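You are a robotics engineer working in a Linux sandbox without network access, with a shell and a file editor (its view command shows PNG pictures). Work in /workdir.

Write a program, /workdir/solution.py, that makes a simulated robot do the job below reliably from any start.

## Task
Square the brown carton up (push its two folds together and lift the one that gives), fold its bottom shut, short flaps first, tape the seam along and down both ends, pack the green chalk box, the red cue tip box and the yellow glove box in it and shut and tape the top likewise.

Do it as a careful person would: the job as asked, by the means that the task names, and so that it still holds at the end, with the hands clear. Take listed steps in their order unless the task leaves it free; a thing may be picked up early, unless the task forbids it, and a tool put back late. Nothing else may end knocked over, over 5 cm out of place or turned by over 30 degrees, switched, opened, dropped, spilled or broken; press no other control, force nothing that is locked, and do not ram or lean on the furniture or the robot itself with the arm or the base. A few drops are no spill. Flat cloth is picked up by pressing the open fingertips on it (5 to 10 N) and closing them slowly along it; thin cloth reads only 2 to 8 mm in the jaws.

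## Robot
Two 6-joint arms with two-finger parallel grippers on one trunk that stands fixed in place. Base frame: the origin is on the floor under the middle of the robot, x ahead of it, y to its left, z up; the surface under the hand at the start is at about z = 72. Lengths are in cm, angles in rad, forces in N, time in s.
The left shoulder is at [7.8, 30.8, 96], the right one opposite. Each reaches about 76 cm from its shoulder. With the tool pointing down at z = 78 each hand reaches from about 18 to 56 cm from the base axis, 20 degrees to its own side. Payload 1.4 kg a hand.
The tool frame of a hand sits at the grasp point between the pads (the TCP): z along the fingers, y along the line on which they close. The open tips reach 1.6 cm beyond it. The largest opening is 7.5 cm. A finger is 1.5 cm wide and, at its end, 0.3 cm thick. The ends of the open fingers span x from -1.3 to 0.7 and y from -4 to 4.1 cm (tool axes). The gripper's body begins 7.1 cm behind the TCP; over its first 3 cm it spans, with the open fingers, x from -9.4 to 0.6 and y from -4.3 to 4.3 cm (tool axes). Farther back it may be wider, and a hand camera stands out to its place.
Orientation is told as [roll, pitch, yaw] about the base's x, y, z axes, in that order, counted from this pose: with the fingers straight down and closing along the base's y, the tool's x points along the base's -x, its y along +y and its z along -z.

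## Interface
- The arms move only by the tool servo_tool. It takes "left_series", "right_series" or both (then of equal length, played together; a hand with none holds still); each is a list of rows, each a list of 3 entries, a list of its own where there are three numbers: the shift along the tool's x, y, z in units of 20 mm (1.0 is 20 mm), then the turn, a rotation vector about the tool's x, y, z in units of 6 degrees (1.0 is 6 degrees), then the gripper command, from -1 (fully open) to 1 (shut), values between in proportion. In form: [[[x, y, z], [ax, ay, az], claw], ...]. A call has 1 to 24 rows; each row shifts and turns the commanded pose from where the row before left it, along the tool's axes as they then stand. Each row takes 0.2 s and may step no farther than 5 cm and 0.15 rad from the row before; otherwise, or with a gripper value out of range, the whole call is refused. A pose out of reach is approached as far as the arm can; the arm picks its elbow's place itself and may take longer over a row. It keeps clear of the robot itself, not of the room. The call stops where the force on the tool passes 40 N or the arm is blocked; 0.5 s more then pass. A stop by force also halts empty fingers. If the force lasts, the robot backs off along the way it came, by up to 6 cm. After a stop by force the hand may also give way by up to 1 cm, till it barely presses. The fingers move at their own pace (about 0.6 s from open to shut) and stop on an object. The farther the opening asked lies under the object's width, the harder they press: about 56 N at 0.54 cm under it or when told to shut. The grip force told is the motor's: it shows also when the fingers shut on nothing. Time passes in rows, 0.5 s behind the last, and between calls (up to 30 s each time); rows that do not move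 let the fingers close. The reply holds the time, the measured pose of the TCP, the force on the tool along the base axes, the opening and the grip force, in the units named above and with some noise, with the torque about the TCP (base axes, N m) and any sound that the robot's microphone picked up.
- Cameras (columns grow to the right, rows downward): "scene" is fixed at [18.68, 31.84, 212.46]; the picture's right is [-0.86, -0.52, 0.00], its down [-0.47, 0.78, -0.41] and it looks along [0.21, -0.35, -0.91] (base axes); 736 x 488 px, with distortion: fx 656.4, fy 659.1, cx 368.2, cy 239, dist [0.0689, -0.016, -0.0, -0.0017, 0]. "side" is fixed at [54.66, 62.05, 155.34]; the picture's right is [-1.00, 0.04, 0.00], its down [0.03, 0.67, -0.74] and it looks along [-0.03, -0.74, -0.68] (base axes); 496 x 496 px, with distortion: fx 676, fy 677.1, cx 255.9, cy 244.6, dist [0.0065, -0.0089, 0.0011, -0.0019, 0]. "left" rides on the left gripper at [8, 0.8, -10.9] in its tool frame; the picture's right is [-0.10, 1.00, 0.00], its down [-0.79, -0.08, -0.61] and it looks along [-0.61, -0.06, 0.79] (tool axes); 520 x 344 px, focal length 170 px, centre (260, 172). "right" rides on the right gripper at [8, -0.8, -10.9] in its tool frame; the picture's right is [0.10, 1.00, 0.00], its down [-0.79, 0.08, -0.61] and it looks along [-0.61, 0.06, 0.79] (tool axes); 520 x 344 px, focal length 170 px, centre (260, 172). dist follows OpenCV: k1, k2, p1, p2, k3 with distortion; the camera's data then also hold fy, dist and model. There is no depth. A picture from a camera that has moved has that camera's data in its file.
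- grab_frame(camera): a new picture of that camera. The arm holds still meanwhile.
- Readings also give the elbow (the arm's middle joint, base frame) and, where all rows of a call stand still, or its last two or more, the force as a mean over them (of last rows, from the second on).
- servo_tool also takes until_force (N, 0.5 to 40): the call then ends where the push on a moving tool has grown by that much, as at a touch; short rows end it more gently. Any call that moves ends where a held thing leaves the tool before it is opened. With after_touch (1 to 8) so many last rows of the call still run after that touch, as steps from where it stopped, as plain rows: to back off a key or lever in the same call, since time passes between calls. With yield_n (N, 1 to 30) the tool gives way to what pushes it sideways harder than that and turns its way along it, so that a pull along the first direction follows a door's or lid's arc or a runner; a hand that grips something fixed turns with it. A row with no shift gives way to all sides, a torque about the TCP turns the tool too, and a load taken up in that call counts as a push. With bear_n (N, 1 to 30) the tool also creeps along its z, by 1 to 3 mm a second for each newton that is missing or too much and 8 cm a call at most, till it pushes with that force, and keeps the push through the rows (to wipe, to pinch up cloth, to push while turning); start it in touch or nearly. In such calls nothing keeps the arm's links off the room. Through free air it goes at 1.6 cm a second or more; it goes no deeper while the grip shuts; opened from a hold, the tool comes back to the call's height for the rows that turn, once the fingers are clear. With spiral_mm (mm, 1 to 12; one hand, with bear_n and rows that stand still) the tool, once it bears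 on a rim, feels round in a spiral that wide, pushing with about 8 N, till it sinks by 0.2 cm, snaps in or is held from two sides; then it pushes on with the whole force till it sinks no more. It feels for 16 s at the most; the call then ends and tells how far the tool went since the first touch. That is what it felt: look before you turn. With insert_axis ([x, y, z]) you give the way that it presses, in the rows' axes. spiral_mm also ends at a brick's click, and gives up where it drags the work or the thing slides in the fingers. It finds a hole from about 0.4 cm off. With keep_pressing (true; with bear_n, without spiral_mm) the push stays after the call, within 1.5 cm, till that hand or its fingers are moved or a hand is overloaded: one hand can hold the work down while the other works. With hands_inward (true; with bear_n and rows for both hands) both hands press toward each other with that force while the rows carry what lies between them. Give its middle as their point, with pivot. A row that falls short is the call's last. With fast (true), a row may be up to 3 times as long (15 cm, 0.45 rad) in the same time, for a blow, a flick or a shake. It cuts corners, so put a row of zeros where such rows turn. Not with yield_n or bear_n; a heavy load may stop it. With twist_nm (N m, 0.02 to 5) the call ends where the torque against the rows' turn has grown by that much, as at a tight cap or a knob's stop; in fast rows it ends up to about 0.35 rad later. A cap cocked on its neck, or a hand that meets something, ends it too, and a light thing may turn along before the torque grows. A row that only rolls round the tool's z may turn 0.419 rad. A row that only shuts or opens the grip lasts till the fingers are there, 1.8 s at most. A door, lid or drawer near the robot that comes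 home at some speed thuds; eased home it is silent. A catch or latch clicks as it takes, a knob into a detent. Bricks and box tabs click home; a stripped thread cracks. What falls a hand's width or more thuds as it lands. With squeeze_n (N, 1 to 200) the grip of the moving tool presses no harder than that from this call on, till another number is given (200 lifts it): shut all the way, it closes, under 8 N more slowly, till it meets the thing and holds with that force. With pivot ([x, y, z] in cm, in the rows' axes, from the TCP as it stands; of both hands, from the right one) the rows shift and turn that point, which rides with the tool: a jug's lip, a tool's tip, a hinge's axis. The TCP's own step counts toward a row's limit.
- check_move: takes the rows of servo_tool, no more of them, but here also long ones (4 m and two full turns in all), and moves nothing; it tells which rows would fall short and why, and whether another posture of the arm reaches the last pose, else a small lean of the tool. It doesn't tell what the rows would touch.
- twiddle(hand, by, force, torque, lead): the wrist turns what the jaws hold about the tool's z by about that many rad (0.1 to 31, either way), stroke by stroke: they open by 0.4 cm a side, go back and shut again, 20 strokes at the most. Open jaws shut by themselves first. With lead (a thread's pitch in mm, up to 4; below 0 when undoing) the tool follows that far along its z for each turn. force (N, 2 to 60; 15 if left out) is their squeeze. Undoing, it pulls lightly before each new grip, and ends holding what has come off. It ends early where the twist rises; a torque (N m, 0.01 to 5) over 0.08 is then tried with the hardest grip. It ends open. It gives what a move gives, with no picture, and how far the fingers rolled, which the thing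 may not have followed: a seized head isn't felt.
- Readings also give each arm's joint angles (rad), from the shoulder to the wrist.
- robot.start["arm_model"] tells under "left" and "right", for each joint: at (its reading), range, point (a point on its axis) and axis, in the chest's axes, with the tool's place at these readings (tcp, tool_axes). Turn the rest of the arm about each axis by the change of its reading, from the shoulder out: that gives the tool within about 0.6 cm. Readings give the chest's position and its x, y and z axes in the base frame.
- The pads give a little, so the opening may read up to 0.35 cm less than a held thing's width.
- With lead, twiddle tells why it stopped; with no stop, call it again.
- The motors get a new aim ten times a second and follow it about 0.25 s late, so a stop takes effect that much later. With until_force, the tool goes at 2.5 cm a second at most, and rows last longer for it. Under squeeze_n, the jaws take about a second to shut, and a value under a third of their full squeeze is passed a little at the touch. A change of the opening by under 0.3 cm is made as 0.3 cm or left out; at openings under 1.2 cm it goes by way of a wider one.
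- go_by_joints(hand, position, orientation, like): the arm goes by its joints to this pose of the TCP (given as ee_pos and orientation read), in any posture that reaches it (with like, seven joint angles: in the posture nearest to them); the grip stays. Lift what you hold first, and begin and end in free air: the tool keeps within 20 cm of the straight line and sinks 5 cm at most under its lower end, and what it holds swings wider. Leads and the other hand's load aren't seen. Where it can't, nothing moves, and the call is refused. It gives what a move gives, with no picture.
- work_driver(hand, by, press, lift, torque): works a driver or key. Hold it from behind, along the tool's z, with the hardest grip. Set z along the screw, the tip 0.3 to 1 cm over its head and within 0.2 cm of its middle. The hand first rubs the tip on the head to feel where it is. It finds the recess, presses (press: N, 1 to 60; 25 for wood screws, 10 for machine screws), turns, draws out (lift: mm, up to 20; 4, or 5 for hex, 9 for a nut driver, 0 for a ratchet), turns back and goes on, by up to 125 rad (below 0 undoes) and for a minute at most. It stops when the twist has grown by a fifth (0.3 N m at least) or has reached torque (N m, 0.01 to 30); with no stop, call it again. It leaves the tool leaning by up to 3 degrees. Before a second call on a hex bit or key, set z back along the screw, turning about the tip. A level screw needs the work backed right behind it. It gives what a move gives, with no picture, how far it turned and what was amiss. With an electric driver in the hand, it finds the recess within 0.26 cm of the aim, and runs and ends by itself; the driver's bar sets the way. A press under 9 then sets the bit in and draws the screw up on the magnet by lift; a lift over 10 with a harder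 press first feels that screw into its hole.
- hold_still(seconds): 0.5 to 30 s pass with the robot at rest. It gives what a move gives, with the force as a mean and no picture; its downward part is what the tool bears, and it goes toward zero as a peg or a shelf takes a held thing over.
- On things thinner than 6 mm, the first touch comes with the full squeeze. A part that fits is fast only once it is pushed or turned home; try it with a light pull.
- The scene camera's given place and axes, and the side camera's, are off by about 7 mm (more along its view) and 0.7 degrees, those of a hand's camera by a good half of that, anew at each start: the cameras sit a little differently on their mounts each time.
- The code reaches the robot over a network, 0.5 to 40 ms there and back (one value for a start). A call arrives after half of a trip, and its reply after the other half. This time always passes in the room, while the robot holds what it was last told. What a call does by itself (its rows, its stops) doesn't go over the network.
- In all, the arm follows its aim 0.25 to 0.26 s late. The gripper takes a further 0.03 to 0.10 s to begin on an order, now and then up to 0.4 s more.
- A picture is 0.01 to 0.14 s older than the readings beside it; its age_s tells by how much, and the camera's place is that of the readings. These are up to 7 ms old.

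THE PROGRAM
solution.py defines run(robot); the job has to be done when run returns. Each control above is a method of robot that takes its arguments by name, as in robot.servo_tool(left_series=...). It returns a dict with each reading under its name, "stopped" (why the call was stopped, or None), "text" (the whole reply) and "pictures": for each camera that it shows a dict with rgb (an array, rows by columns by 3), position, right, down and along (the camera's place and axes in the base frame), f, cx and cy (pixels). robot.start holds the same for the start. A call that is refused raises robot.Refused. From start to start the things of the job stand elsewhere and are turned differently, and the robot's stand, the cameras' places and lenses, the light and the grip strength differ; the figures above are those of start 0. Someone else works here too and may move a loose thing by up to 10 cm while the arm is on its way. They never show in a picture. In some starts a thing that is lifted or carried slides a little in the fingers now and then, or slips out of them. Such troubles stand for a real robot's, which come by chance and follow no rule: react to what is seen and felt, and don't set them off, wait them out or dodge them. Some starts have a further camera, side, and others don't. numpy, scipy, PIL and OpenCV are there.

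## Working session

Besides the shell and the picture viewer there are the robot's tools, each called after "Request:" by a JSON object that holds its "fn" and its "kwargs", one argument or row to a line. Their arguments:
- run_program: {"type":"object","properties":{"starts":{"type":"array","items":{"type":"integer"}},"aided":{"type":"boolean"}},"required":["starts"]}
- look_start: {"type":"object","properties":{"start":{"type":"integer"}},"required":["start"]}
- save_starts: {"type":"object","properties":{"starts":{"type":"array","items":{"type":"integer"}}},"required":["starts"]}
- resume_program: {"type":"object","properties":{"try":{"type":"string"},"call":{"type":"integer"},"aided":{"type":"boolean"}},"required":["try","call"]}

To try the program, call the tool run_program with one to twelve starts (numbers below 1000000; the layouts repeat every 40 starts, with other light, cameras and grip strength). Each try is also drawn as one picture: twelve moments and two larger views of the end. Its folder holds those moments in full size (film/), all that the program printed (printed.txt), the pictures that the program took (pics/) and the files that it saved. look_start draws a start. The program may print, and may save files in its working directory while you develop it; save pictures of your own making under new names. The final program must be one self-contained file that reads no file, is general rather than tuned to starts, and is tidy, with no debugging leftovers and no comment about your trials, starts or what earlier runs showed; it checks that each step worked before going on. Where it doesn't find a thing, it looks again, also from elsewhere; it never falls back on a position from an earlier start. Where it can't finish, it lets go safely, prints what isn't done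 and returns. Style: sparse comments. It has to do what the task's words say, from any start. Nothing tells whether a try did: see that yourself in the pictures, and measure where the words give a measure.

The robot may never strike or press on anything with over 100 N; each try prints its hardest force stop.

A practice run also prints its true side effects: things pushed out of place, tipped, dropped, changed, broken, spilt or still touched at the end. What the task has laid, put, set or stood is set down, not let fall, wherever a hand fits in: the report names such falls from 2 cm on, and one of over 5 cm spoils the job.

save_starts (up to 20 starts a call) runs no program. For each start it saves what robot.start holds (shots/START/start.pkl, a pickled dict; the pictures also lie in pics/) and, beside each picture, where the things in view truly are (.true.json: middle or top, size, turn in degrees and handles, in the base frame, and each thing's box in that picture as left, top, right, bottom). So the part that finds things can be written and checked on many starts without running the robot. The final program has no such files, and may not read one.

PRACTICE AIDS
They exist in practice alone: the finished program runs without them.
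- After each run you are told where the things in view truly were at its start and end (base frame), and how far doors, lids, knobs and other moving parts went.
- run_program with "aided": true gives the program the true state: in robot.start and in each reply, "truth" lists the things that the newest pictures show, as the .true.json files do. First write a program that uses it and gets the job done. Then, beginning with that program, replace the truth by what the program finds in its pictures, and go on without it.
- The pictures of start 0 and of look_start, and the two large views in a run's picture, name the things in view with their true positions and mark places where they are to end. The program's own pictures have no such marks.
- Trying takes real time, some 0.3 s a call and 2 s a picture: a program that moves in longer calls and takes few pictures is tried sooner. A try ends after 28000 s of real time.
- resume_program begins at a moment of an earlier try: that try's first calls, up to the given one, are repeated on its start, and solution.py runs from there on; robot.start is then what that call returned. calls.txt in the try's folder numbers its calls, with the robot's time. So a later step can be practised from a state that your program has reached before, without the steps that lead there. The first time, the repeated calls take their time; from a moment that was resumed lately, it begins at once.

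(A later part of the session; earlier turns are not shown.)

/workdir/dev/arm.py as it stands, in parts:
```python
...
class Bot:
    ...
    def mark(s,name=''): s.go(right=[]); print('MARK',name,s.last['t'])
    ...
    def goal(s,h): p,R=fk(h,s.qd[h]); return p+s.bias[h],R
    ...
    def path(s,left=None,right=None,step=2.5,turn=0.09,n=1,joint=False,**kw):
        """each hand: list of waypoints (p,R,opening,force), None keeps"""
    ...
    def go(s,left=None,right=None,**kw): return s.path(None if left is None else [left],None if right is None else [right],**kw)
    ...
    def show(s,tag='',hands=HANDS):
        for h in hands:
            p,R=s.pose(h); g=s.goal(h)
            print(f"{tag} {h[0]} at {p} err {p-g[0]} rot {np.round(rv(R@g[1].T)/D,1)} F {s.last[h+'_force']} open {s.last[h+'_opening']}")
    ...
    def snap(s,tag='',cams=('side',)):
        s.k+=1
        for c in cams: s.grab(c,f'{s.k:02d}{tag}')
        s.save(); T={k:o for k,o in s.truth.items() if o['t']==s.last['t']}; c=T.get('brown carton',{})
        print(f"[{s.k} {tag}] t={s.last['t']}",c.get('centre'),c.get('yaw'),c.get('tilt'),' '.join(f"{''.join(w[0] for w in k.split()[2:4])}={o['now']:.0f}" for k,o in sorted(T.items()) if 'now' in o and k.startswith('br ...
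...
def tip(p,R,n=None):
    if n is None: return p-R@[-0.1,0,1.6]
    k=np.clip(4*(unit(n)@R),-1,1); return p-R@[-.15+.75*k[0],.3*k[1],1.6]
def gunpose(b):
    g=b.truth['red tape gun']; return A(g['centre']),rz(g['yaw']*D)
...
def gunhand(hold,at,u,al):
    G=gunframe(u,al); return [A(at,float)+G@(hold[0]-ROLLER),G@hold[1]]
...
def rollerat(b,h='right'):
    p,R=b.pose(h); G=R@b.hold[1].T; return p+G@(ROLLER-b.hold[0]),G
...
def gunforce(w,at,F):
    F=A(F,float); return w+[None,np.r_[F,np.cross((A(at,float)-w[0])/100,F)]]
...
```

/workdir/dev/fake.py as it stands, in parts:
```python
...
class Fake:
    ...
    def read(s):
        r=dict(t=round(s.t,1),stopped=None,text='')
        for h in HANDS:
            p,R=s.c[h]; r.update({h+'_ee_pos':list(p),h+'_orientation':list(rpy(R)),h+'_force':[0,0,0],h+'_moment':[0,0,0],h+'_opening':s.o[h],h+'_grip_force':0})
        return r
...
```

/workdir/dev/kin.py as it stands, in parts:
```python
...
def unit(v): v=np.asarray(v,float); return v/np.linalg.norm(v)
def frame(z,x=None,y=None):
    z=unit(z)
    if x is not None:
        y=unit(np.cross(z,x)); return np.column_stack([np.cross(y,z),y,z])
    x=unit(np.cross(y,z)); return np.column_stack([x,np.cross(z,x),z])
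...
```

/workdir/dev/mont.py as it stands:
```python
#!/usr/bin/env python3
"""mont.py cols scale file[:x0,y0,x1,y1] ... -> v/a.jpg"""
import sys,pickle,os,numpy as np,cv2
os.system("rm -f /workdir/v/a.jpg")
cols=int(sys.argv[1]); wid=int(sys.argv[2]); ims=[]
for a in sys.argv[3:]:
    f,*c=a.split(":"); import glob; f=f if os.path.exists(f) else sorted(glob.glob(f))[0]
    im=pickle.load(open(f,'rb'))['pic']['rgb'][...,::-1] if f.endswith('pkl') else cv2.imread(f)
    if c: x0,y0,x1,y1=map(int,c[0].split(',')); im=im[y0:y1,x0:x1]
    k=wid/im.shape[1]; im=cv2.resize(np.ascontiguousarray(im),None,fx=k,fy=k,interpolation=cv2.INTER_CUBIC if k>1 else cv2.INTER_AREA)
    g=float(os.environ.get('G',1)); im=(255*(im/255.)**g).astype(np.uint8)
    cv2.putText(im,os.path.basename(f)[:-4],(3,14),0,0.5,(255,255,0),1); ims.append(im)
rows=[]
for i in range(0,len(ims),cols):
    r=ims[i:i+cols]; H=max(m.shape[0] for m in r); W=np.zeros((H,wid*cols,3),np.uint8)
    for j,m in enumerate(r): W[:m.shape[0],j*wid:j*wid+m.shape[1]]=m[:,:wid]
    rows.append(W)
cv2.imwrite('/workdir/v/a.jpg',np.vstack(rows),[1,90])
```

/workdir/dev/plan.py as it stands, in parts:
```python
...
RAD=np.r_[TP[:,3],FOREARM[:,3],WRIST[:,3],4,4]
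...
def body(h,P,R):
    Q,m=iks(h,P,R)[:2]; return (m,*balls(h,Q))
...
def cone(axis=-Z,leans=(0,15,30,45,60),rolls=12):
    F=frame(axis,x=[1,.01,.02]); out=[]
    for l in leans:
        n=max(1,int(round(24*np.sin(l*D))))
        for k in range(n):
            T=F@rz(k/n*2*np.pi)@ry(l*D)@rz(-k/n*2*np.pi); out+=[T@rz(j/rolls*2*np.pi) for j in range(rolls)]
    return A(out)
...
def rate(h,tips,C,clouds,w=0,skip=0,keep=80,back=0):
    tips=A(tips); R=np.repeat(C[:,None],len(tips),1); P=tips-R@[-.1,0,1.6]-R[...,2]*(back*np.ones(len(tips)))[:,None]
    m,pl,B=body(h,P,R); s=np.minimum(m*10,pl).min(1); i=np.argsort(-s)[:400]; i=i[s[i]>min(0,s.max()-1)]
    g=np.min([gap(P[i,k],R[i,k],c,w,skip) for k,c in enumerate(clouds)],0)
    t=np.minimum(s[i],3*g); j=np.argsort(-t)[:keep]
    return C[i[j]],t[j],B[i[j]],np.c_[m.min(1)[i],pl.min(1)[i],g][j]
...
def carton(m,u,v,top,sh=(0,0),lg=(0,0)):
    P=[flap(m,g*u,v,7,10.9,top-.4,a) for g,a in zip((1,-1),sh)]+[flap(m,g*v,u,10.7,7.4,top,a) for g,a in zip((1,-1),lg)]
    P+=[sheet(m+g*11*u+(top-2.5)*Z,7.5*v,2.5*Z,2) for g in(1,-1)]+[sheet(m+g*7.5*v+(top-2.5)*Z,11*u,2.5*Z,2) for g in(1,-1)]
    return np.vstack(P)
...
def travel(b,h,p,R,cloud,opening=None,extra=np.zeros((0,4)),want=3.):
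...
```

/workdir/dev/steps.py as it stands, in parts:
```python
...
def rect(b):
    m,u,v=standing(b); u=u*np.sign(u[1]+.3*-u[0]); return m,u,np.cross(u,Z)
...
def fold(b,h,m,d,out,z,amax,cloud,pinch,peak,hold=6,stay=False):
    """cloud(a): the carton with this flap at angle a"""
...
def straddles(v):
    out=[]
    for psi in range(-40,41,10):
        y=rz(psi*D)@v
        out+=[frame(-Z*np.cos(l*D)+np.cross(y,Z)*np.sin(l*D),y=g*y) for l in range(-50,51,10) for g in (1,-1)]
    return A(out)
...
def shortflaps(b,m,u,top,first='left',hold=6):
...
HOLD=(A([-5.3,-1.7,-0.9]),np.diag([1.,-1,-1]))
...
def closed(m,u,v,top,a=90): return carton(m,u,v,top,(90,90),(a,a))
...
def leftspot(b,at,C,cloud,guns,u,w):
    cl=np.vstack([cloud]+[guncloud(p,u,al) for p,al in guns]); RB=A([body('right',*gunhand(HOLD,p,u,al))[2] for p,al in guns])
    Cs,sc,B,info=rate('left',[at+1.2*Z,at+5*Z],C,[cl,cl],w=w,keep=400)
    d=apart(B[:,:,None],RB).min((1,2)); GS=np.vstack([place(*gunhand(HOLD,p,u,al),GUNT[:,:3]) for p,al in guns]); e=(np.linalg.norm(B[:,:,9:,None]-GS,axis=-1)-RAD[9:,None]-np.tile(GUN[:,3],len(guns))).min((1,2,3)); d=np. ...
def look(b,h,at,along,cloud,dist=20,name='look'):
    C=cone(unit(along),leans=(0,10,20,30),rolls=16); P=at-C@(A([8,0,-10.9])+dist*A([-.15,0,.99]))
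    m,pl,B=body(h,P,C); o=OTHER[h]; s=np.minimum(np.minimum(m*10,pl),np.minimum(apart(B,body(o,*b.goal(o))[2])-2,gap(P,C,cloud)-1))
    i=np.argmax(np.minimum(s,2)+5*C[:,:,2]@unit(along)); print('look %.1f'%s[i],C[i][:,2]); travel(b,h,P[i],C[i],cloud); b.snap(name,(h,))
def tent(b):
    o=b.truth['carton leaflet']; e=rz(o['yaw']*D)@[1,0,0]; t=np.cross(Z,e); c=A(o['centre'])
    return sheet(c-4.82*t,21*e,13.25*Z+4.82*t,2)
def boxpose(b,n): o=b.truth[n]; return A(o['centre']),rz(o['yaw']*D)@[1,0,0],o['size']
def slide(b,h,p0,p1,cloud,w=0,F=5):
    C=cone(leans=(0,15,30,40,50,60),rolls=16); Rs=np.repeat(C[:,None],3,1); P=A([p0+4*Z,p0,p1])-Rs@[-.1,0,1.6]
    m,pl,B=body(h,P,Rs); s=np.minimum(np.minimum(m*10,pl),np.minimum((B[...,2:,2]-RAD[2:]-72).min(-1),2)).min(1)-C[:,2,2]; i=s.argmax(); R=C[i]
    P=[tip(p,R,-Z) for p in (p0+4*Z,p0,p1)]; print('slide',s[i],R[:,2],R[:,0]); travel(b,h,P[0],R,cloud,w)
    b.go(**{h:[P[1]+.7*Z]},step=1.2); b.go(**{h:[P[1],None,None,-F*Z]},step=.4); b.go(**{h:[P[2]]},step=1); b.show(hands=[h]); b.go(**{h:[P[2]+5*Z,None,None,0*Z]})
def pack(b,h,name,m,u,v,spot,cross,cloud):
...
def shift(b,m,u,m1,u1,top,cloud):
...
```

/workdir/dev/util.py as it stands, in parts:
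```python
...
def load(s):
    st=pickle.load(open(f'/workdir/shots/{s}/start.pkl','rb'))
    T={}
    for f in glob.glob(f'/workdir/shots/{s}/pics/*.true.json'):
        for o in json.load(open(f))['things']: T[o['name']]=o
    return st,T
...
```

Request:
{"fn": "resume_program", "kwargs": {
  "try": "062_start2",
  "call": 295,
  "aided": true
}}

```text
start 2: the program ran to its end; ended at 530 s after 50 calls; force stops 0; side effects: none; picture: runs/063_start2/film.png
truly, at the start (base frame, cm): brown carton middle [49.1, -1.1, 72.2], turned -135.0 degrees; green chalk box middle [50.1, 25.5, 73.4], turned 30.0 degrees; brown carton inside top [46.0, 2.1, 79.8], turned -135.0 degrees; red cue tip box middle [65.9, 17.1, 73.5], turned -142.0 degrees; yellow glove box middle [70.9, 5.9, 73.7], turned -83.0 degrees; brown carton back bottom flap middle [32.3, -5.4, 73.1], turned to 0.0 degrees (shut 90.0, open 0.0); brown carton left bottom flap middle [45.6, 7.4, 72.8], turned to 0.0 degrees (shut 90.0, open 0.0); brown carton right bottom flap middle [30.1, -8.1, 72.4], turned to -0.0 degrees (shut 90.0, open 0.0); brown carton front bottom flap middle [42.9, 5.2, 72.2], turned to 0.0 degrees (shut 90.0, open 0.0); brown carton back wall middle [38.5, -11.7, 73.1], turned to 178.0 degrees (shut 90.0, open 0.0); red tape gun middle [19.7, -24.6, 74.9], turned -45.0 degrees; brown carton left wall middle [51.6, 1.4, 72.8], turned to 2.0 degrees (shut 90.0, open 0.0); brown carton back top flap middle [44.8, -17.9, 73.1], turned to 0.0 degrees (shut 90.0, open 0.0); brown carton front top flap middle [55.4, -7.3, 72.2], turned to 0.0 degrees (shut 90.0, open 0.0); brown carton left top flap middle [57.6, -4.6, 72.8], turned to 0.0 degrees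 (shut 90.0, open 0.0)
truly, at the end (base frame, cm): brown carton middle [44.3, 8.5, 77.2], turned -29.0 degrees; green chalk box middle [42.5, 4.5, 74.1], turned -31.0 degrees; brown carton inside top [40.6, 1.8, 72.8], turned -29.0 degrees; red cue tip box middle [57.7, 26.0, 73.5], turned -170.0 degrees; yellow glove box middle [70.9, 5.9, 73.7], turned -83.0 degrees; brown carton front top flap middle [44.2, 8.5, 86.1], turned to 1.3 degrees (shut 90.0, open 0.0); red tape gun middle [28.2, -41.9, 74.9], turned -87.0 degrees; brown carton front bottom flap middle [42.4, 5.2, 72.2], turned to 90.2 degrees (shut 90.0, open 0.0); brown carton right wall middle [50.7, -3.7, 77.2], turned to 87.6 degrees (shut 90.0, open 0.0); brown carton right bottom flap middle [47.2, -2.0, 72.6], turned to 89.9 degrees (shut 90.0, open 0.0); brown carton right top flap middle [50.7, -3.7, 85.7], turned to 0.1 degrees (shut 90.0, open 0.0); brown carton left bottom flap middle [34.5, 5.3, 72.6], turned to 89.9 degrees (shut 90.0, open 0.0); brown carton left wall middle [31.0, 7.0, 77.2], turned to 87.6 degrees (shut 90.0, open 0.0); brown carton left top flap middle [31.0, 7.0, 85.7], turned to -0.0 degrees (shut 90.0, open 0.0); brown carton back top flap middle [37.4, -5.2, 86.1], turned to 0.5 degrees (shut 90.0, open 0.0); brown carton back bottom flap middle [39.3, -1.9, 72.2], turned to 90.2 degrees (shut 90.0, open 0.0)
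truly, parts that move: brown carton back bottom flap turns from 90 (shut) to 0 (open) degrees: 0 at the start, 0 to 90.2 on the way, 90.2 at the end; brown carton left bottom flap turns from 90 (shut) to 0 (open) degrees: 0 at the start, 0 to 90 on the way, 89.9 at the end; brown carton right bottom flap turns from 90 (shut) to 0 (open) degrees: -0 at the start, -0 to 91 on the way, 89.9 at the end; brown carton front bottom flap turns from 90 (shut) to 0 (open) degrees: 0 at the start, 0 to 90.3 on the way, 90.2 at the end; brown carton back wall turns from 90 (shut) to 0 (open) degrees: 178 at the start, 92.4 to 178 on the way, 92.4 at the end; brown carton left wall turns from 90 (shut) to 0 (open) degrees: 2 at the start, 2 to 87.6 on the way, 87.6 at the end; brown carton back top flap turns from 90 (shut) to 0 (open) degrees: 0 at the start, 0 to 0.5 on the way, 0.5 at the end; brown carton front top flap turns from 90 (shut) to 0 (open) degrees: 0 at the start, 0 to 1.3 on the way, 1.3 at the end
state /workdir/state/475.5_50.53_30.14_-35.8.pkl 0.030000000000001137
[80 ] t=475.5 [44.3, 8.5, 77.2] -29.0 90 bb=90 bw=92 fb=90 ft=1 lb=90 lt=-0 lw=88 rb=90 rt=0 rw=88
travel left room 1.4 (ends 1.1 6.7)
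TEST 0 90 2.5 land [0. 0. 0.] [-0.17  0.67 -0.08] hand [-1.45 -0.06  0.16] box [-1.3  0.   0. ] -170.0 [9.4, 0.9, 3.7]
travel left room 6.9 (ends 6.7 6.8)
TEST 15 0 2.5 land [0. 0. 0.] [-0.15  0.34  0.07] hand [ 2.2   0.09 -0.03] box [ 2.2 -0.2  0. ] -170.0 [-11.9, 0.6, 5.4]
travel left room 6.1 (ends 6.8 6.6)
TEST 45 0 2.5 land [0. 0. 0.] [-0.36  0.41  0.04] hand [-2.2   0.11  0.12] box [0. 0. 0.] -170.0 [5.2, 1.4, 1.1]
travel left room 6.9 (ends 6.6 6.6)
TEST 45 0 0 land [0. 0. 0.] [-0.27  0.47  0.02] hand [ 2.92  0.02 -0.02] box [2.9 0.  0. ] -170.0 [-8.5, -1.3, 7.9]
travel left room 6.1 (ends 6.6 6.4)
TEST 45 90 0 land [0. 0. 0.] [-0.36  0.59 -0.28] hand [-2.46 -0.06  0.08] box [-2.4  0.   0. ] -170.0 [5.3, -2.0, -0.7]
travel left room 5.0 (ends 6.4 6.8)
TEST 20 0 0 land [0. 0. 0.] [-0.27  0.43  0.07] hand [ 2.32  0.06 -0.03] box [ 2.2 -0.2  0. ] -170.0 [-12.0, 0.4, 5.4]
MARK  530.4
```

```bash
cd /workdir
cat > /tmp/bx.py <<'E'
import sys; sys.path.insert(0,'/workdir/dev')
from util import *
from plan import *
rows=[]
for s in range(40):
    st,T=load(s); out=[]
    for n in ('green chalk box','red cue tip box','yellow glove box'):
        o=T[n]; c=A(o['centre']); a=rz(o['yaw']*D)@[1,0,0]; L=o['size'][0]; r={}
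        for h in HANDS:
            K=[(rz(psi*D)@rm(a*ro*D)@rm(np.cross(Z,a)*l*D)@frame(-Z,x=k*a),off,abs(l)/30+abs(psi)/5+abs(ro)/5+abs(off)/2) for psi in (-20,-10,0,10,20) for ro in (-20,-10,0,10,20) for l in range(-60,61,10) for k in (1,-1) for off in np.linspace(-1,1,5)*(L/2-1.8)]
            R,off,cost=[A(x) for x in zip(*K)]; P=c+off[:,None]*a-.6*Z-R@[-.1,0,1.6]
            m,pl,B=body(h,np.stack([P,P+4*Z],1),np.stack([R,R],1)); ok=(m.min(1)>.05)&((B[:,0,2:,2]-RAD[2:]).min(-1)>73)
            r[h]=cost[ok].min() if ok.any() else 99
        out.append('%4.1f/%4.1f'%(r['left'],r['right']))
    rows.append('%2d '%s+' '.join(out))
for i in range(20): print(rows[i],'  |  ',rows[i+20])
E
python3 /tmp/bx.py
```

```text
 0  0.0/ 0.0  0.7/ 1.0  9.4/ 6.4   |   20  0.0/ 2.7  0.7/10.7  1.3/ 3.3
 1  0.7/ 2.2  8.0/ 1.3 99.0/99.0   |   21  0.3/ 3.1  1.0/ 1.3 99.0/99.0
 2  0.0/ 7.1  2.0/99.0 11.4/99.0   |   22  0.0/ 0.7  2.0/ 1.3 99.0/ 3.4
 3  0.0/ 0.3  0.3/ 0.3  7.4/ 8.3   |   23  0.0/ 3.1  0.7/ 5.3  7.4/99.0
 4  0.0/ 1.0  0.0/ 0.0 99.0/ 7.3   |   24  0.0/99.0  1.0/99.0 99.0/99.0
 5  0.0/ 0.0  0.0/ 4.0  1.3/ 1.0   |   25  0.0/ 9.1  0.3/ 8.7  1.3/ 6.4
 6  0.0/ 4.0  0.7/ 1.3  1.3/ 4.0   |   26  0.0/ 1.3  0.0/ 1.0  1.0/ 1.3
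 7  0.0/ 1.0  4.0/ 1.0 99.0/ 5.7   |   27  0.0/ 0.0  0.0/ 1.0  2.4/ 4.0
 8  0.0/ 0.3  0.7/ 4.0  2.4/ 5.3   |   28  0.0/ 1.0  0.7/ 0.7  1.3/ 4.4
 9  0.0/ 0.0  0.0/ 3.3  3.0/ 2.7   |   29  0.0/ 4.0  0.7/99.0 99.0/99.0
10  4.0/ 2.2  0.3/ 2.0  5.4/ 5.3   |   30  0.0/ 1.0  2.0/ 1.0  4.7/ 1.0
11  0.0/ 4.0  0.3/ 1.3  9.4/ 2.4   |   31  0.0/ 0.7  0.7/ 0.7  9.3/ 1.3
12  0.0/ 0.7  1.0/ 0.7 99.0/ 1.3   |   32  0.0/ 1.3  2.7/10.7 99.0/ 5.3
13  0.0/ 1.3  1.3/99.0  0.7/ 4.0   |   33  0.0/ 1.3  2.0/ 0.7 99.0/ 6.4
14  0.0/ 0.7  8.7/ 0.7  2.0/ 1.0   |   34  0.3/ 0.0 99.0/ 0.7 99.0/ 3.3
15  0.0/ 0.3  4.7/ 8.0  1.0/ 0.3   |   35  0.0/ 1.3 99.0/ 4.0  0.7/ 1.0
16  1.0/ 7.0  1.0/ 2.0  0.0/ 0.3   |   36  0.3/ 0.0  8.0/ 0.7 99.0/ 2.4
17  0.0/ 1.0  1.3/ 8.7  1.3/ 2.0   |   37  0.0/ 7.1  0.3/99.0  3.4/99.0
18  0.3/ 3.1  1.0/ 2.7 99.0/99.0   |   38  0.0/ 2.2  1.0/ 8.3  1.0/ 0.0
19  0.0/ 0.7  0.7/ 1.3  4.3/ 1.3   |   39  0.0/99.0  1.3/99.0 11.4/99.0
```

```bash
cd /workdir; python3 - <<'E'
s=open('dev/steps.py').read()
s=s.replace("def slide(b,h,p0,p1,cloud,w=0,F=5)","def slide(b,h,p0,p1,cloud,w=0,F=9)")
s=s.replace("b.go(**{h:[P[2]]},step=1); b.show(hands=[h]); b.go(**{h:[P[2]+5*Z,None,None,0*Z]})","d=unit(p1-p0); b.go(**{h:[None,None,None,-F*Z+.7*F*d]}); b.go(**{h:[P[2]]},step=1); b.show(hands=[h]); b.go(**{h:[P[2]+.5*Z,None,None,0*Z]}); b.go(**{h:[P[2]+5*Z]})")
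open('dev/steps.py','w').write(s)
E
tail -1 runs/063_start2/calls.txt; cat > solution.py <<'E'
import sys,os,time
sys.path.insert(0,'/workdir/dev')
from steps import *
def run(robot):
    b=Bot(robot); b.snap(); m,u,v=rect(b); print(m,u,v)
    cl=np.vstack([carton(m,u,v,10.3),tent(b)])
    for name,spot,cross in (('red cue tip box',(-3.1,.8),0),('yellow glove box',(0,3.8),1)):
        for k in range(4):
            c,a,size=boxpose(b,name); top=c+size[2]/2*Z; to=A([50,21,top[2]]); n=np.linalg.norm(to-top)
            if n<2.5: break
            if n>15: to=A([58,14,top[2]])
            slide(b,'left',top,to,cl); b.snap('slid'); print(to,b.truth[name]['centre'],b.truth[name]['yaw'])
            if not __debug__: b.truth[name]['centre']=to-size[2]/2*Z
        assert n<2.5
        pack(b,'left',name,m,u,v,spot,cross,cl); m,u,v=rect(b)
    b.mark('packed')
    m1=A([42,-7,72.]); h=shift(b,m,u,m1,rz(150*D)@[1,0,0],10.3,cl); m,u,v=rect(b); print(m,u); b.mark('shifted')
    if not __debug__: m=m1
    shortflaps(b,m,u,10.3); b.mark('shorts')
E
python3 -O dev/fake.py 530.4 2>&1 | cut -c1-200
```

```text
345 530.4 s servo_tool
[40.85  1.65 72.  ] [-0.87  0.48 -0.  ] [ 0.48  0.87 -0.  ]
slide 3.0 [ 0.  0. -1.] [0.37 0.93 0.  ]
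travel left room 6.9 (ends 6.8 6.7)
[50. 21. 75.] [57.7, 26.0, 73.5] -170.0
pack 1.9 [0.56 0.41 0.27 0.33 0.54]
travel left room 4.4 (ends 4.1 6.2)
travel left room 3.6 (ends 3.6 4.2)
red cue tip box [ 1.4 21.4  1.5] -170.0 0
slide 2.6427876096865393 [ 0.77  0.01 -0.64] [ 0.01 -1.    0.  ]
travel left room 3.2 (ends 7.2 3.5)
[58.  14.  75.4] [70.9, 5.9, 73.7] -83.0
slide 2.965925826289068 [ 0.26  0.   -0.97] [ 0.01 -1.    0.  ]
travel left room -2.0 (ends -2.3 0.5)
[50.  21.  75.4] [58.  14.  73.7] -83.0
pack 1.9 [0.71 0.55 0.37 0.45 0.61]
travel left room 3.3 (ends 3.0 6.6)
travel left room 1.8 (ends 4.0 1.5)
yellow glove box [ 1.4 21.4  1.7] -83.0 0
MARK packed 624.2
shift left 3.984807753012208 [-0.08 -0.15 -0.98]
travel left room 2.1 (ends 4.8 1.8)
[40.85  1.65 72.  ] [-0.87  0.48 -0.  ]
MARK shifted 641.6
shorts [0.8  5.64 1.17] [ 0.27 26.67  0.36] apart 12.2 {'left': np.int64(1), 'right': np.int64(-1)} [ 0.06 -0.42 -0.9 ] [ 0.13  0.66 -0.74]
travel right room 0.8 (ends 18.9 0.5)
travel left room 2.1 (ends 1.8 4.4)
MARK shorts 691.2
dry run ok
```

```bash
cd /workdir; python3 - <<'E'
s=open('dev/steps.py').read()
s=s.replace("m,pl,B=body(h,P,Rs); s=np.minimum(np.minimum(m*10,pl),np.minimum((B[...,2:,2]","m,pl,B=body(h,P,Rs); pl=np.minimum(pl,(cKDTree(cloud).query(B)[0]-RAD).min(-1)); s=np.minimum(np.minimum(m*10,pl),np.minimum((B[...,2:,2]")
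open('dev/steps.py','w').write(s)
E
python3 -O dev/fake.py 530.4 2>&1 | grep -E 'slide|!!|UNRE|ok|room -'
```

```text
slide 3.0 [ 0.  0. -1.] [0.37 0.93 0.  ]
slide 2.6427876096865393 [ 0.59 -0.49 -0.64] [ 0.17  0.85 -0.49]
slide 2.965925826289068 [ 0.26  0.   -0.97] [-0.38  0.92 -0.1 ]
dry run ok
```

Request:
{"fn": "resume_program", "kwargs": {
  "try": "063_start2",
  "call": 345,
  "aided": true
}}

```text
start 2: the program ran to its end; ended at 729 s after 104 calls; force stops 0; side effects: none; picture: runs/064_start2/film.png
truly, at the start (base frame, cm): brown carton middle [49.1, -1.1, 72.2], turned -135.0 degrees; green chalk box middle [50.1, 25.5, 73.4], turned 30.0 degrees; brown carton inside top [46.0, 2.1, 79.8], turned -135.0 degrees; red cue tip box middle [65.9, 17.1, 73.5], turned -142.0 degrees; yellow glove box middle [70.9, 5.9, 73.7], turned -83.0 degrees; brown carton back bottom flap middle [32.3, -5.4, 73.1], turned to 0.0 degrees (shut 90.0, open 0.0); brown carton left bottom flap middle [45.6, 7.4, 72.8], turned to 0.0 degrees (shut 90.0, open 0.0); brown carton right bottom flap middle [30.1, -8.1, 72.4], turned to -0.0 degrees (shut 90.0, open 0.0); brown carton front bottom flap middle [42.9, 5.2, 72.2], turned to 0.0 degrees (shut 90.0, open 0.0); brown carton back wall middle [38.5, -11.7, 73.1], turned to 178.0 degrees (shut 90.0, open 0.0); red tape gun middle [19.7, -24.6, 74.9], turned -45.0 degrees; brown carton left wall middle [51.6, 1.4, 72.8], turned to 2.0 degrees (shut 90.0, open 0.0); brown carton back top flap middle [44.8, -17.9, 73.1], turned to 0.0 degrees (shut 90.0, open 0.0); brown carton front top flap middle [55.4, -7.3, 72.2], turned to 0.0 degrees (shut 90.0, open 0.0); brown carton left top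 flap middle [57.6, -4.6, 72.8], turned to 0.0 degrees (shut 90.0, open 0.0)
truly, at the end (base frame, cm): brown carton middle [46.5, 0.0, 77.2], turned -34.0 degrees; green chalk box middle [44.2, -3.8, 74.1], turned -35.0 degrees; brown carton inside top [42.2, -6.3, 72.8], turned -34.0 degrees; red cue tip box middle [40.7, -9.2, 74.2], turned 146.0 degrees; yellow glove box middle [43.3, -6.1, 78.5], turned -122.0 degrees; brown carton right top flap middle [48.5, -10.8, 81.9], turned to 89.7 degrees (shut 90.0, open 0.0); brown carton left top flap middle [36.4, -2.3, 81.6], turned to 94.5 degrees (shut 90.0, open 0.0); brown carton right wall middle [51.7, -12.8, 77.2], turned to 87.6 degrees (shut 90.0, open 0.0); brown carton left wall middle [33.2, -0.3, 77.2], turned to 87.6 degrees (shut 90.0, open 0.0); brown carton front top flap middle [46.5, 0.0, 86.1], turned to 1.0 degrees (shut 90.0, open 0.0); brown carton back top flap middle [38.4, -13.0, 86.1], turned to 0.5 degrees (shut 90.0, open 0.0); brown carton right bottom flap middle [48.5, -10.8, 72.5], turned to 89.8 degrees (shut 90.0, open 0.0); brown carton left bottom flap middle [36.5, -2.3, 72.5], turned to 89.8 degrees (shut 90.0, open 0.0); brown carton back wall middle [38.4, -13.0, 77.2], turned to 92.4 degrees (shut 90.0, open 0.0); brown carton back bottom flap middle [40.6, -9.9, 72.2], turned to 90.1 degrees (shut 90.0, open 0.0); carton leaflet middle [67.8, -30.3, 85.3], turned -135.0 degrees
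truly, parts that move: brown carton back bottom flap turns from 90 (shut) to 0 (open) degrees: 0 at the start, 0 to 90.2 on the way, 90.1 at the end; brown carton left bottom flap turns from 90 (shut) to 0 (open) degrees: 0 at the start, 0 to 89.9 on the way, 89.8 at the end; brown carton right bottom flap turns from 90 (shut) to 0 (open) degrees: -0 at the start, -0 to 89.9 on the way, 89.8 at the end; brown carton front bottom flap turns from 90 (shut) to 0 (open) degrees: 0 at the start, 0 to 90.2 on the way, 90.2 at the end; brown carton back wall turns from 90 (shut) to 0 (open) degrees: 178 at the start, 92.4 to 178 on the way, 92.4 at the end; brown carton left wall turns from 90 (shut) to 0 (open) degrees: 2 at the start, 2 to 87.6 on the way, 87.6 at the end; brown carton back top flap turns from 90 (shut) to 0 (open) degrees: 0 at the start, 0 to 0.5 on the way, 0.5 at the end; brown carton front top flap turns from 90 (shut) to 0 (open) degrees: 0 at the start, 0 to 1.3 on the way, 1 at the end
rr [-0.11  0.66  0.61] rot [1.  0.9 0.7] F [7.3, -3.8, 11.8] open 0.0
[87 slid] t=623.5 [44.4, 8.9, 77.2] -28.0 90 bb=90 bt=0 fb=90 ft=1 lb=90 lt=-0 lw=88 rb=90 rt=0 rw=88
[50.  21.  76.5] [49.9, 20.7, 74.8] -81.0
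pack 1.9 [0.68 0.51 0.37 0.45 0.61]
travel left room 3.8 (ends 6.8 6.3)
 l at [49.83 23.72 81.99] err [ 0.38  0.16 -0.31] rot [ 0.4 -0.8  0.1] F [0.3, 0.4, -2.9] open 3.32
travel left room 1.6 (ends 5.1 1.3)
 l at [42.74  4.9  80.55] err [ 0.14 -0.01  1.05] rot [ 0.6 -0.4  0. ] F [-1.1, -0.2, 5.8] open 3.32
[88 in] t=647.7 [44.4, 8.9, 77.2] -28.0 90 bb=90 bt=0 bw=92 fb=90 ft=1 lb=90 lt=-0 lw=88 rb=90 rt=0 rw=88
[89 out] t=652.2 [44.4, 8.9, 77.2] -28.0 90 bb=90 bt=0 bw=92 ft=1 lb=90 lt=-0 lw=88 rb=90 rt=0 rw=88
yellow glove box [-0.6  0.8  6.5] -118.0 90
MARK packed 653.0
shift left 3.984807753012208 [-0.08 -0.15 -0.98]
travel left room 2.1 (ends 4.6 1.8)
[90 shifted] t=672.9 [46.0, -0.1, 77.2] -31.0 90 bb=90 bt=0 bw=92 ft=1 lb=90 lt=1 lw=88 rb=90 rt=0 rw=88
[42.35 -6.9  72.  ] [-0.86  0.52 -0.  ]
MARK shifted 673.7
shorts [0.75 6.19 1.17] [ 0.11 27.14  0.75] apart 11.8 {'left': np.int64(1), 'right': np.int64(-1)} [ 0.05 -0.43 -0.9 ] [ 0.1   0.61 -0.79]
travel right room 1.2 (ends 18.9 0.9)
travel left room 2.1 (ends 1.8 4.9)
[91 set] t=692.6 [46.6, 0.1, 77.2] -33.0 90 bb=90 bt=0 bw=92 ft=1 lb=90 lt=1 lw=88 rb=90 rt=-0 rw=88
[92 30] t=696.0 [46.6, 0.1, 77.2] -33.0 90 bb=90 bt=0 bw=92 ft=1 lb=90 lt=33 lw=88 rb=90 rt=0 rw=88
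[93 90] t=698.9 [46.6, 0.1, 77.2] -33.0 90 bb=90 bt=0 bw=92 ft=1 lb=90 lt=94 lw=88 rb=90 rt=0 rw=88
[94 clamp] t=702.6 [46.8, 0.0, 77.2] -33.0 90 bb=90 bt=0 bw=92 ft=1 lb=90 lt=156 lw=88 rb=90 rt=1 rw=88
 l at [34.34  0.14 79.06] err [ 0.27  0.14 -0.4 ] rot [0.4 0.4 0.1] F [5.5, -4.2, -1.4] open 2.6
UNREACHABLE right [ 57.49 -18.    90.56] [ 0.09  1.23  0.24  1.48  0.93 -0.79] -0.07349013600841374
[95 30] t=711.1 [46.8, 0.1, 77.2] -33.0 90 bb=90 bt=0 bw=92 ft=1 lb=90 lt=155 lw=88 rb=90 rt=20 rw=88
STOP stopped in row 8 (left hand): the held thing left the tool; the commanded pose is now the measured one
[96 90] t=713.6 [46.8, 0.1, 77.2] -33.0 90 bb=90 bt=0 bw=92 ft=1 lb=90 lt=155 lw=88 rb=90 rt=72 rw=88
[97 clamp] t=717.9 [46.9, 0.1, 77.2] -33.0 90 bb=90 bt=0 bw=92 ft=1 lb=90 lt=156 lw=88 rb=90 rt=150 rw=88
 r at [ 52.01 -12.37  79.85] err [ 0.57 -0.02  0.6 ] rot [-0.1 -1.5 -0.1] F [-9.2, -0.5, 1.0] open 2.64
[98 rest] t=728.5 [46.5, 0.0, 77.2] -34.0 90 bb=90 bt=0 bw=92 ft=1 lb=90 lt=94 lw=88 rb=90 rt=90 rw=88
MARK shorts 729.3
```

```bash
cd /workdir; head -24 runs/064_start2/printed.txt | cut -c1-150 | grep -v travel; tail -1 runs/064_start2/calls.txt; G=0.8 python3 dev/mont.py 3 480 'runs/064_start2/89out_left.pkl' 'runs/064_start2/88in_side.pkl' 'runs/064_start2/98rest_side.pkl'
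```

```text
state /workdir/state/530.4_59.15_30.14_-35.88.pkl 0.019999999999999574
[81 ] t=530.4 [44.3, 8.5, 77.2] -29.0 90 bb=90 bt=0 bw=92 fb=90 ft=1 lb=90 lt=-0 lw=88 rb=90 rt=0 rw=88
[40.85  1.65 72.  ] [-0.87  0.48 -0.  ] [ 0.48  0.87 -0.  ]
slide 3.0 [ 0.  0. -1.] [0.37 0.93 0.  ]
 l at [48.93 21.31 76.74] err [-1.12  0.17  0.14] rot [0.5 3.  0.1] F [8.2, 2.0, 9.5] open 0.0
[82 slid] t=547.0 [44.3, 8.5, 77.2] -29.0 90 bb=90 bt=0 bw=92 ft=1 lb=90 lt=-0 lw=88 rb=90 rt=0 rw=88
[50. 21. 75.] [49.2, 21.2, 73.5] -170.0
pack 1.9 [0.61 0.45 0.27 0.33 0.54]
 l at [49.69 21.49 80.33] err [ 0.49  0.29 -0.47] rot [ 0.1 -0.7  0.6] F [-0.1, -0.2, -2.9] open 4.96
 l at [39.97 -0.84 76.91] err [0.62 0.22 0.41] rot [ 0.3 -0.9  0.2] F [0.6, -0.3, 1.0] open 4.92
[83 in] t=569.3 [44.3, 8.5, 77.2] -29.0 90 bb=90 bt=0 bw=92 fb=90 ft=1 lb=90 lt=-0 lw=88 rb=90 rt=0 rw=88
[84 out] t=574.0 [44.4, 8.9, 77.2] -28.0 90 bb=90 bt=0 bw=92 fb=90 ft=1 lb=90 lt=-0 lw=88 rb=90 rt=0 rw=88
red cue tip box [-0.1 -2.7  2.2] 150.0 0
slide 2.6427876096865393 [ 0.59 -0.49 -0.64] [ 0.17  0.85 -0.49]
 l at [54.55 15.42 73.47] err [-2.64  1.1  -3.43] rot [ 2.1  7.  -0. ] F [7.6, -4.3, 1.9] open 0.0
[85 slid] t=590.0 [44.4, 8.9, 77.2] -28.0 90 bb=90 bt=0 fb=90 ft=1 lb=90 lt=-0 lw=88 rb=90 rt=0 rw=88
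[58.  14.  75.4] [67.1, 5.7, 74.8] -83.0
slide 2.766044443118978 [ 0.43 -0.47 -0.77] [ 0.44  0.85 -0.28]
 l at [57.87 15.25 78.62] err [0.59 1.07 0.55] rot [ 1.3 -0.8  1.4] F [5.6, -3.8, 10.3] open 0.0
449 729.3 s servo_tool
```

View /workdir/v/a.jpg

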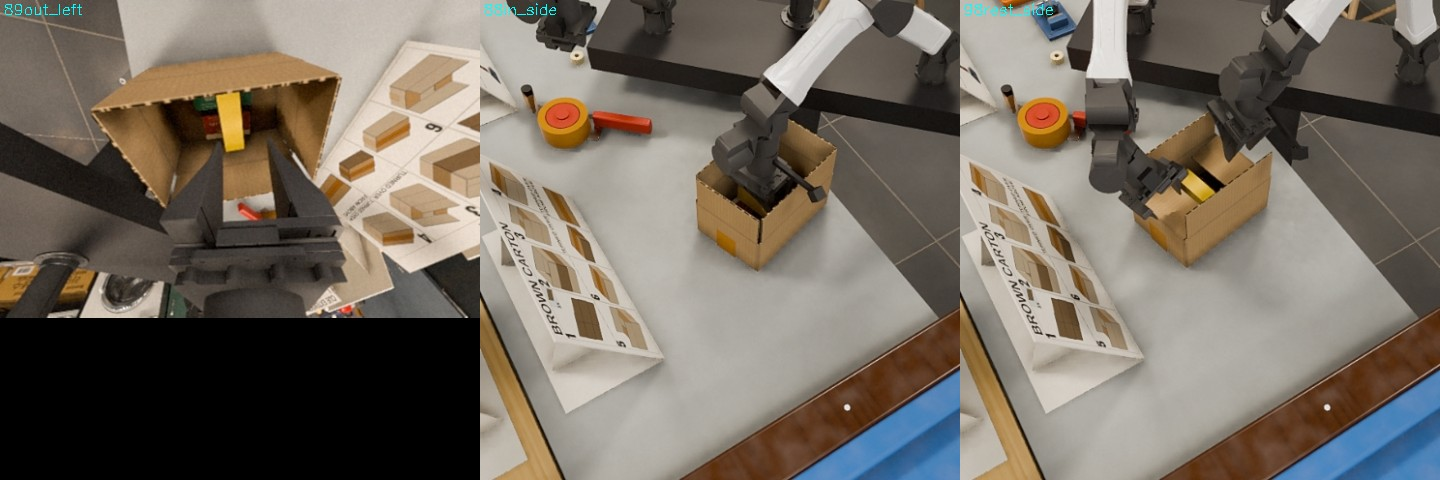

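```bash
cd /workdir
cat > solution.py <<'E'
import sys,os,time
sys.path.insert(0,'/workdir/dev')
from steps import *
def run(robot):
    b=Bot(robot); b.snap(); m,u,v=rect(b); top=10.3; L=tent(b)
    fold(b,'left',m,v,7.4,top,90,lambda a:carton(m,u,v,top,(90,90),(a,0)),False,7); m,u,v=rect(b)
    fold(b,'right',m,-v,7.4,top,90,lambda a:carton(m,u,v,top,(90,90),(35,a)),False,7); m,u,v=rect(b); b.mark('longs')
    T=m+10.7*Z; cl=np.vstack([closed(m,u,v,top),L]); op=np.vstack([closed(m,u,v,top,50),L])
    g,G=gunpose(b); b.hold=HOLD; p=g+G@HOLD[0]; R=G@HOLD[1]
    travel(b,'right',p+9*Z,R,op,4.5); b.go(right=[p+1.0*Z],step=1.5); b.go(right=[p],step=.5)
    b.go(right=[None,None,0],n=6,squeeze_n=200); b.load['right']=(4.6,A([6.5,-1.4,0]))
    b.go(right=[p+6*Z],step=1); b.go(right=[p+[6,0,20]])
    def gun(s,z,al,F=(0,0),step=.6,**kw):
        at=T+s*u+z*Z; b.go(right=gunforce(gunhand(HOLD,at,u,al),at,F[0]*u+F[1]*Z),step=step,**kw)
    def say(tag,cams=()):
        r,G=rollerat(b); print('   ',tag,np.round([(r-T)@k for k in (u,v,Z)],1),'pitch %.0f'%(np.arctan2(-G[2,0],G[2,1])/D),'F',np.round([A(b.last['right_force'])@k for k in (u,v,Z)]))
        if cams: b.snap(tag,cams)
    R=leftspot(b,T+7*u,straddles(v),cl,[(T-14*u-6*Z,82),(T-12.5*u+1.2*Z,82),(T-4*u+1.2*Z,78)],u,5)
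    travel(b,'left',tip(T+7*u+6.5*Z,R,-Z),R,op,5/abs(R[:,1]@v))
    b.go(left=[tip(T+7*u,R,-Z),None,None,-4*Z],step=.6); b.go(left=[None,None,None,-14*Z])
    travel(b,'right',*gunhand(HOLD,T-15*u+1*Z,u,84),cl,extra=GUNT); b.mark('ready')
    gun(-14.5,-5,84); gun(-12.6,-5,84); gun(-12.6,-5,84,(6,0)); say('6N')
    gun(-12.6,-1,84,(6,0)); say('-1')
    for z in (0,.6,1.2,1.8,2.4):
        gun(-12.6,z,84,(5,0)); say(z)
        if (rollerat(b)[0]-T)@u>-11.7: break
    gun(-11,1.2,82,(1,-4)); say('on'); gun(-11,1.2,82,(1,-7))
    gun(-5,1.2,78,(1,-7)); say('-5',('side',))
    at=T+2*u+5.5*v
    R=leftspot(b,at,cone(leans=(25,35,45,55)),cl,[(T+k*u+1.2*Z,a) for k,a in ((-4,78),(0,70),(4,65),(8,58),(12,52))]+[(T+12.6*u-7*Z,al) for al in (65,50)],u,0)
    p,R0=b.goal('left'); b.go(left=[p+3*Z+v,None,None,0*Z])
    b.go(left=[tip(at+2.5*Z,R,-Z),R,0]); b.go(left=[tip(at,R,-Z),None,None,-3*Z],step=.6); b.go(left=[None,None,None,-14*Z])
    gun(9,1.2,52,(1,-6))
    gun(11.4,1.2,48,(1,-3)); gun(13,.8,48,(0,0)); gun(13,-1,48,(0,-1)); gun(12.6,-1,48,(-5,0)); say('round')
    gun(12.6,-4.5,48,(-5,-2)); say('down'); b.mark('down')
    for al in (56,64): gun(12.8,-4.5,al,(-6,-1)); say(f'cut{al}')
    gun(16,-3,60); gun(16,5,60,step=1.5); gun(8,9,70,step=2); say('off',('side','scene'))
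    p,R0=b.goal('left'); b.go(left=[p+3*Z+v,None,None,0*Z]); b.go(left=[p+5*Z+8*v]); b.snap('end',('side','scene','left'))
    look(b,'left',T+11.4*u-3*Z,-u-Z,cl,18); b.mark()
E
python3 -O dev/fake.py 729.3 2>&1 | grep -v '^    ' | cut -c1-200
```

```text
fold left 2.6 [ 0.29 21.31  0.78] [0.33 3.89 1.19] 11.415031825741547 [ 0.   -0.5  -0.87] [ 0.44  0.86 -0.26]
travel right room 0.6 (ends 0.4 3.2)
travel left room 2.3 (ends 2.0 3.0)
fold right 2.7 [ 0.87 16.23  0.8 ] [ 0.49 27.16  1.05] 10.87816444342267 [ 0.24  0.24 -0.94] [-0.18 -0.85 -0.5 ]
travel left room 3.4 (ends 4.1 3.5)
travel right room 3.1 (ends 3.2 2.9)
MARK longs 789.1
travel right room 3.5 (ends 5.6 3.2)
spot 3.3 apart 8.1 [0.79 4.81 1.09] [ 0.64 -0.43 -0.64] [0.56 0.83 0.  ]
travel left room 2.4 (ends 3.5 2.1)
   !! 815.3 {'left plate': 0.3}
travel right room 0.7 (ends 13.5 0.4)
MARK ready 822.5
spot 3.8 apart 8.1 [ 0.45 22.59  1.27] [-0.19 -0.68 -0.71] [ 0.42  0.6  -0.69]
MARK down 861.3
look 2.8 [ 0.59 -0.4  -0.71]
travel left room 3.4 (ends 7.9 4.1)
MARK  880.3
dry run ok
```

```bash
cd /workdir; python3 - <<'E'
s=open('dev/steps.py').read()
s=s.replace("    Cs,sc,B,info=rate('left',[at+1.2*Z,at+5*Z],C","    C=C[body('left',at-4.5*Z-C@[-.1,0,1.6],C)[1]>1.5]\n    Cs,sc,B,info=rate('left',[at+1.2*Z,at+5*Z],C")
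open('dev/steps.py','w').write(s)
E
python3 -O dev/fake.py 729.3 2>&1 | grep -E 'spot|!!|UNRE|ok|room -'
```

```text
spot 3.3 apart 8.1 [0.79 4.81 1.09] [ 0.64 -0.43 -0.64] [0.56 0.83 0.  ]
   !! 815.3 {'left plate': 0.3}
spot 3.8 apart 8.1 [ 0.45 22.59  1.27] [-0.19 -0.68 -0.71] [ 0.42  0.6  -0.69]
look 2.8 [ 0.59 -0.4  -0.71]
dry run ok
```

Request:
{"fn": "resume_program", "kwargs": {
  "try": "064_start2",
  "call": 449,
  "aided": true
}}

```text
start 2: the program ran to its end; ended at 891 s after 96 calls; force stops 0; side effects: parcel front top is still touched; parcel gun is still touched; picture: runs/065_start2/film.png
truly, at the start (base frame, cm): brown carton middle [49.1, -1.1, 72.2], turned -135.0 degrees; green chalk box middle [50.1, 25.5, 73.4], turned 30.0 degrees; brown carton inside top [46.0, 2.1, 79.8], turned -135.0 degrees; red cue tip box middle [65.9, 17.1, 73.5], turned -142.0 degrees; yellow glove box middle [70.9, 5.9, 73.7], turned -83.0 degrees; brown carton back bottom flap middle [32.3, -5.4, 73.1], turned to 0.0 degrees (shut 90.0, open 0.0); brown carton left bottom flap middle [45.6, 7.4, 72.8], turned to 0.0 degrees (shut 90.0, open 0.0); brown carton right bottom flap middle [30.1, -8.1, 72.4], turned to -0.0 degrees (shut 90.0, open 0.0); brown carton front bottom flap middle [42.9, 5.2, 72.2], turned to 0.0 degrees (shut 90.0, open 0.0); brown carton back wall middle [38.5, -11.7, 73.1], turned to 178.0 degrees (shut 90.0, open 0.0); red tape gun middle [19.7, -24.6, 74.9], turned -45.0 degrees; brown carton left wall middle [51.6, 1.4, 72.8], turned to 2.0 degrees (shut 90.0, open 0.0); brown carton back top flap middle [44.8, -17.9, 73.1], turned to 0.0 degrees (shut 90.0, open 0.0); brown carton front top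 flap middle [55.4, -7.3, 72.2], turned to 0.0 degrees (shut 90.0, open 0.0); brown carton left top flap middle [57.6, -4.6, 72.8], turned to 0.0 degrees (shut 90.0, open 0.0)
truly, at the end (base frame, cm): brown carton middle [39.2, 6.5, 77.2], turned -64.0 degrees; red cue tip box middle [29.5, 1.2, 74.2], turned 117.0 degrees; yellow glove box middle [33.3, 2.6, 78.5], turned -152.0 degrees; brown carton front top flap middle [35.9, 4.9, 83.5], turned to 71.9 degrees (shut 90.0, open 0.0); brown carton left top flap middle [29.3, 9.5, 81.6], turned to 94.2 degrees (shut 90.0, open 0.0); red tape gun middle [35.5, -1.2, 106.2], turned -38.0 degrees; brown carton back top flap middle [27.0, -0.1, 85.8], turned to 22.6 degrees (shut 90.0, open 0.0); brown carton right top flap middle [35.5, -3.8, 81.9], turned to 89.6 degrees (shut 90.0, open 0.0); brown carton left wall middle [27.5, 12.9, 77.2], turned to 87.7 degrees (shut 90.0, open 0.0); brown carton back wall middle [25.7, -0.8, 77.2], turned to 92.3 degrees (shut 90.0, open 0.0); brown carton back bottom flap middle [29.1, 0.9, 72.2], turned to 90.0 degrees (shut 90.0, open 0.0); brown carton right wall middle [37.4, -7.2, 77.2], turned to 87.7 degrees (shut 90.0, open 0.0); brown carton right bottom flap middle [35.5, -3.8, 72.5], turned to 89.7 degrees (shut 90.0, open 0.0)
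truly, parts that move: brown carton back bottom flap turns from 90 (shut) to 0 (open) degrees: 0 at the start, 0 to 90.2 on the way, 90 at the end; brown carton left bottom flap turns from 90 (shut) to 0 (open) degrees: 0 at the start, 0 to 89.9 on the way, 89.7 at the end; brown carton right bottom flap turns from 90 (shut) to 0 (open) degrees: -0 at the start, -0 to 89.9 on the way, 89.7 at the end; brown carton front bottom flap turns from 90 (shut) to 0 (open) degrees: 0 at the start, 0 to 0 on the way, 0 at the end; brown carton back wall turns from 90 (shut) to 0 (open) degrees: 178 at the start, 92.3 to 178 on the way, 92.3 at the end; brown carton left wall turns from 90 (shut) to 0 (open) degrees: 2 at the start, 2 to 87.7 on the way, 87.7 at the end; brown carton back top flap turns from 90 (shut) to 0 (open) degrees: 0 at the start, 0 to 90.3 on the way, 22.6 at the end; brown carton front top flap turns from 90 (shut) to 0 (open) degrees: 0 at the start, 0 to 90.3 on the way, 71.9 at the end
right 2.7 [ 0.87 16.37  0.8 ] [ 0.49 27.31  1.05] 10.878164443422653 [ 0.24  0.24 -0.94] [-0.18 -0.85 -0.5 ]
travel left room 3.3 (ends 4.0 3.5)
travel right room 3.2 (ends 3.2 2.9)
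[107 set] t=774.3 [46.7, 0.1, 77.2] -34.0 90 bb=90 bt=0 bw=92 ft=51 lb=90 lt=94 lw=88 rb=90 rt=90 rw=88
[108 10 s=0.4 e=[-0.3  0.   0.1] F=[-8.6, -6.8, 0.0]] t=777.0 [46.6, 0.1, 77.2] -34.0 90 bb=90 bt=9 bw=92 ft=51 lb=90 lt=94 lw=88 rb=90 rt=90 rw=88
[109 20 s=0.5 e=[-0.2  0.1  0.2] F=[-8.2, -8.4, 3.1]] t=777.9 [46.6, 0.1, 77.2] -34.0 90 bb=90 bt=20 bw=92 ft=51 lb=90 lt=94 lw=88 rb=90 rt=90 rw=88
[110 30 s=0.5 e=[-0.1  0.1  0.2] F=[-8.4, -7.2, 4.7]] t=779.0 [46.6, 0.1, 77.2] -34.0 90 bb=90 bt=31 bw=92 ft=51 lb=90 lt=94 lw=88 rb=90 rt=90 rw=88
[111 60 s=0.1 e=[0.1 0.1 0.2] F=[-6.5, -5.6, 5.9]] t=781.3 [46.6, 0.1, 77.2] -34.0 90 bb=90 bt=62 bw=92 ft=51 lb=90 lt=94 lw=88 rb=90 rt=90 rw=88
[112 90 s=0.1 e=[ 0.  -0.3  0.2] F=[1.0, -1.2, 7.8]] t=783.7 [46.6, 0.1, 77.2] -34.0 90 bb=90 bt=90 bw=92 ft=51 lb=90 lt=94 lw=88 rb=90 rt=90 rw=88
[113 rest] t=794.5 [46.6, 0.1, 77.2] -34.0 90 bb=90 bt=52 bw=92 ft=51 lb=90 lt=94 lw=88 rb=90 rt=90 rw=88
MARK longs 795.3
travel right room 3.5 (ends 5.6 3.2)
spot 3.3 apart 8.1 [0.79 4.9  1.09] [ 0.64 -0.43 -0.64] [0.56 0.83 0.  ]
travel left room 2.4 (ends 3.5 2.1)
travel right room 0.7 (ends 13.5 0.4)
MARK ready 831.2
SOUND rip
    6N [-12.3   0.2  -5.2] pitch 85 F [-11.   4.  -7.]
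SOUND snap, rip
    -1 [-11.4  -0.1  -1.8] pitch 87 F [-5. -1. -9.]
SOUND rip
    0 [-11.5  -0.   -0.9] pitch 87 F [ -4.  -2. -10.]
    on [-11.6  -1.   -1.1] pitch 82 F [-9.  4. -7.]
SOUND rip
    -5 [-7.9 -2.5 -1.9] pitch 75 F [-11.   4.  -6.]
[114 -5] t=845.4 [43.8, 1.4, 77.2] -42.0 90 bb=90 bt=90 bw=92 ft=90 lb=90 lt=94 lw=88 rb=90 rt=90 rw=88
spot 3.8 apart 8.1 [ 0.45 22.68  1.27] [-0.19 -0.68 -0.71] [ 0.42  0.6  -0.69]
SOUND snap
    round [12.1  0.9  0.9] pitch 46 F [ 7.  1. -1.]
    down [12.1  3.   1. ] pitch 46 F [ 6. -4. 12.]
MARK down 871.5
    cut56 [11.4  2.7  0.5] pitch 53 F [7. 2. 1.]
    cut64 [11.   3.   0.5] pitch 61 F [8. 2. 0.]
    off [8.  0.5 9.3] pitch 70 F [ 0.  1. -9.]
[115 off] t=880.4 [41.8, 6.3, 77.2] -69.0 90 bb=90 bt=23 bw=92 ft=87 lb=90 lt=94 lw=88 rb=90 rt=90 rw=88
[116 end] t=884.1 [41.7, 6.3, 77.2] -69.0 90 bb=90 bt=23 bw=92 ft=53 lt=94 lw=88 rb=90 rt=90 rw=88
look 2.8 [ 0.59 -0.4  -0.71]
travel left room 3.4 (ends 7.9 4.1)
[117 look] t=890.5 [39.2, 6.5, 77.2] -64.0 90 bb=90 bt=23 bw=92 ft=72 lt=94 lw=88 rb=90 rt=90 rw=88
MARK  891.3
```

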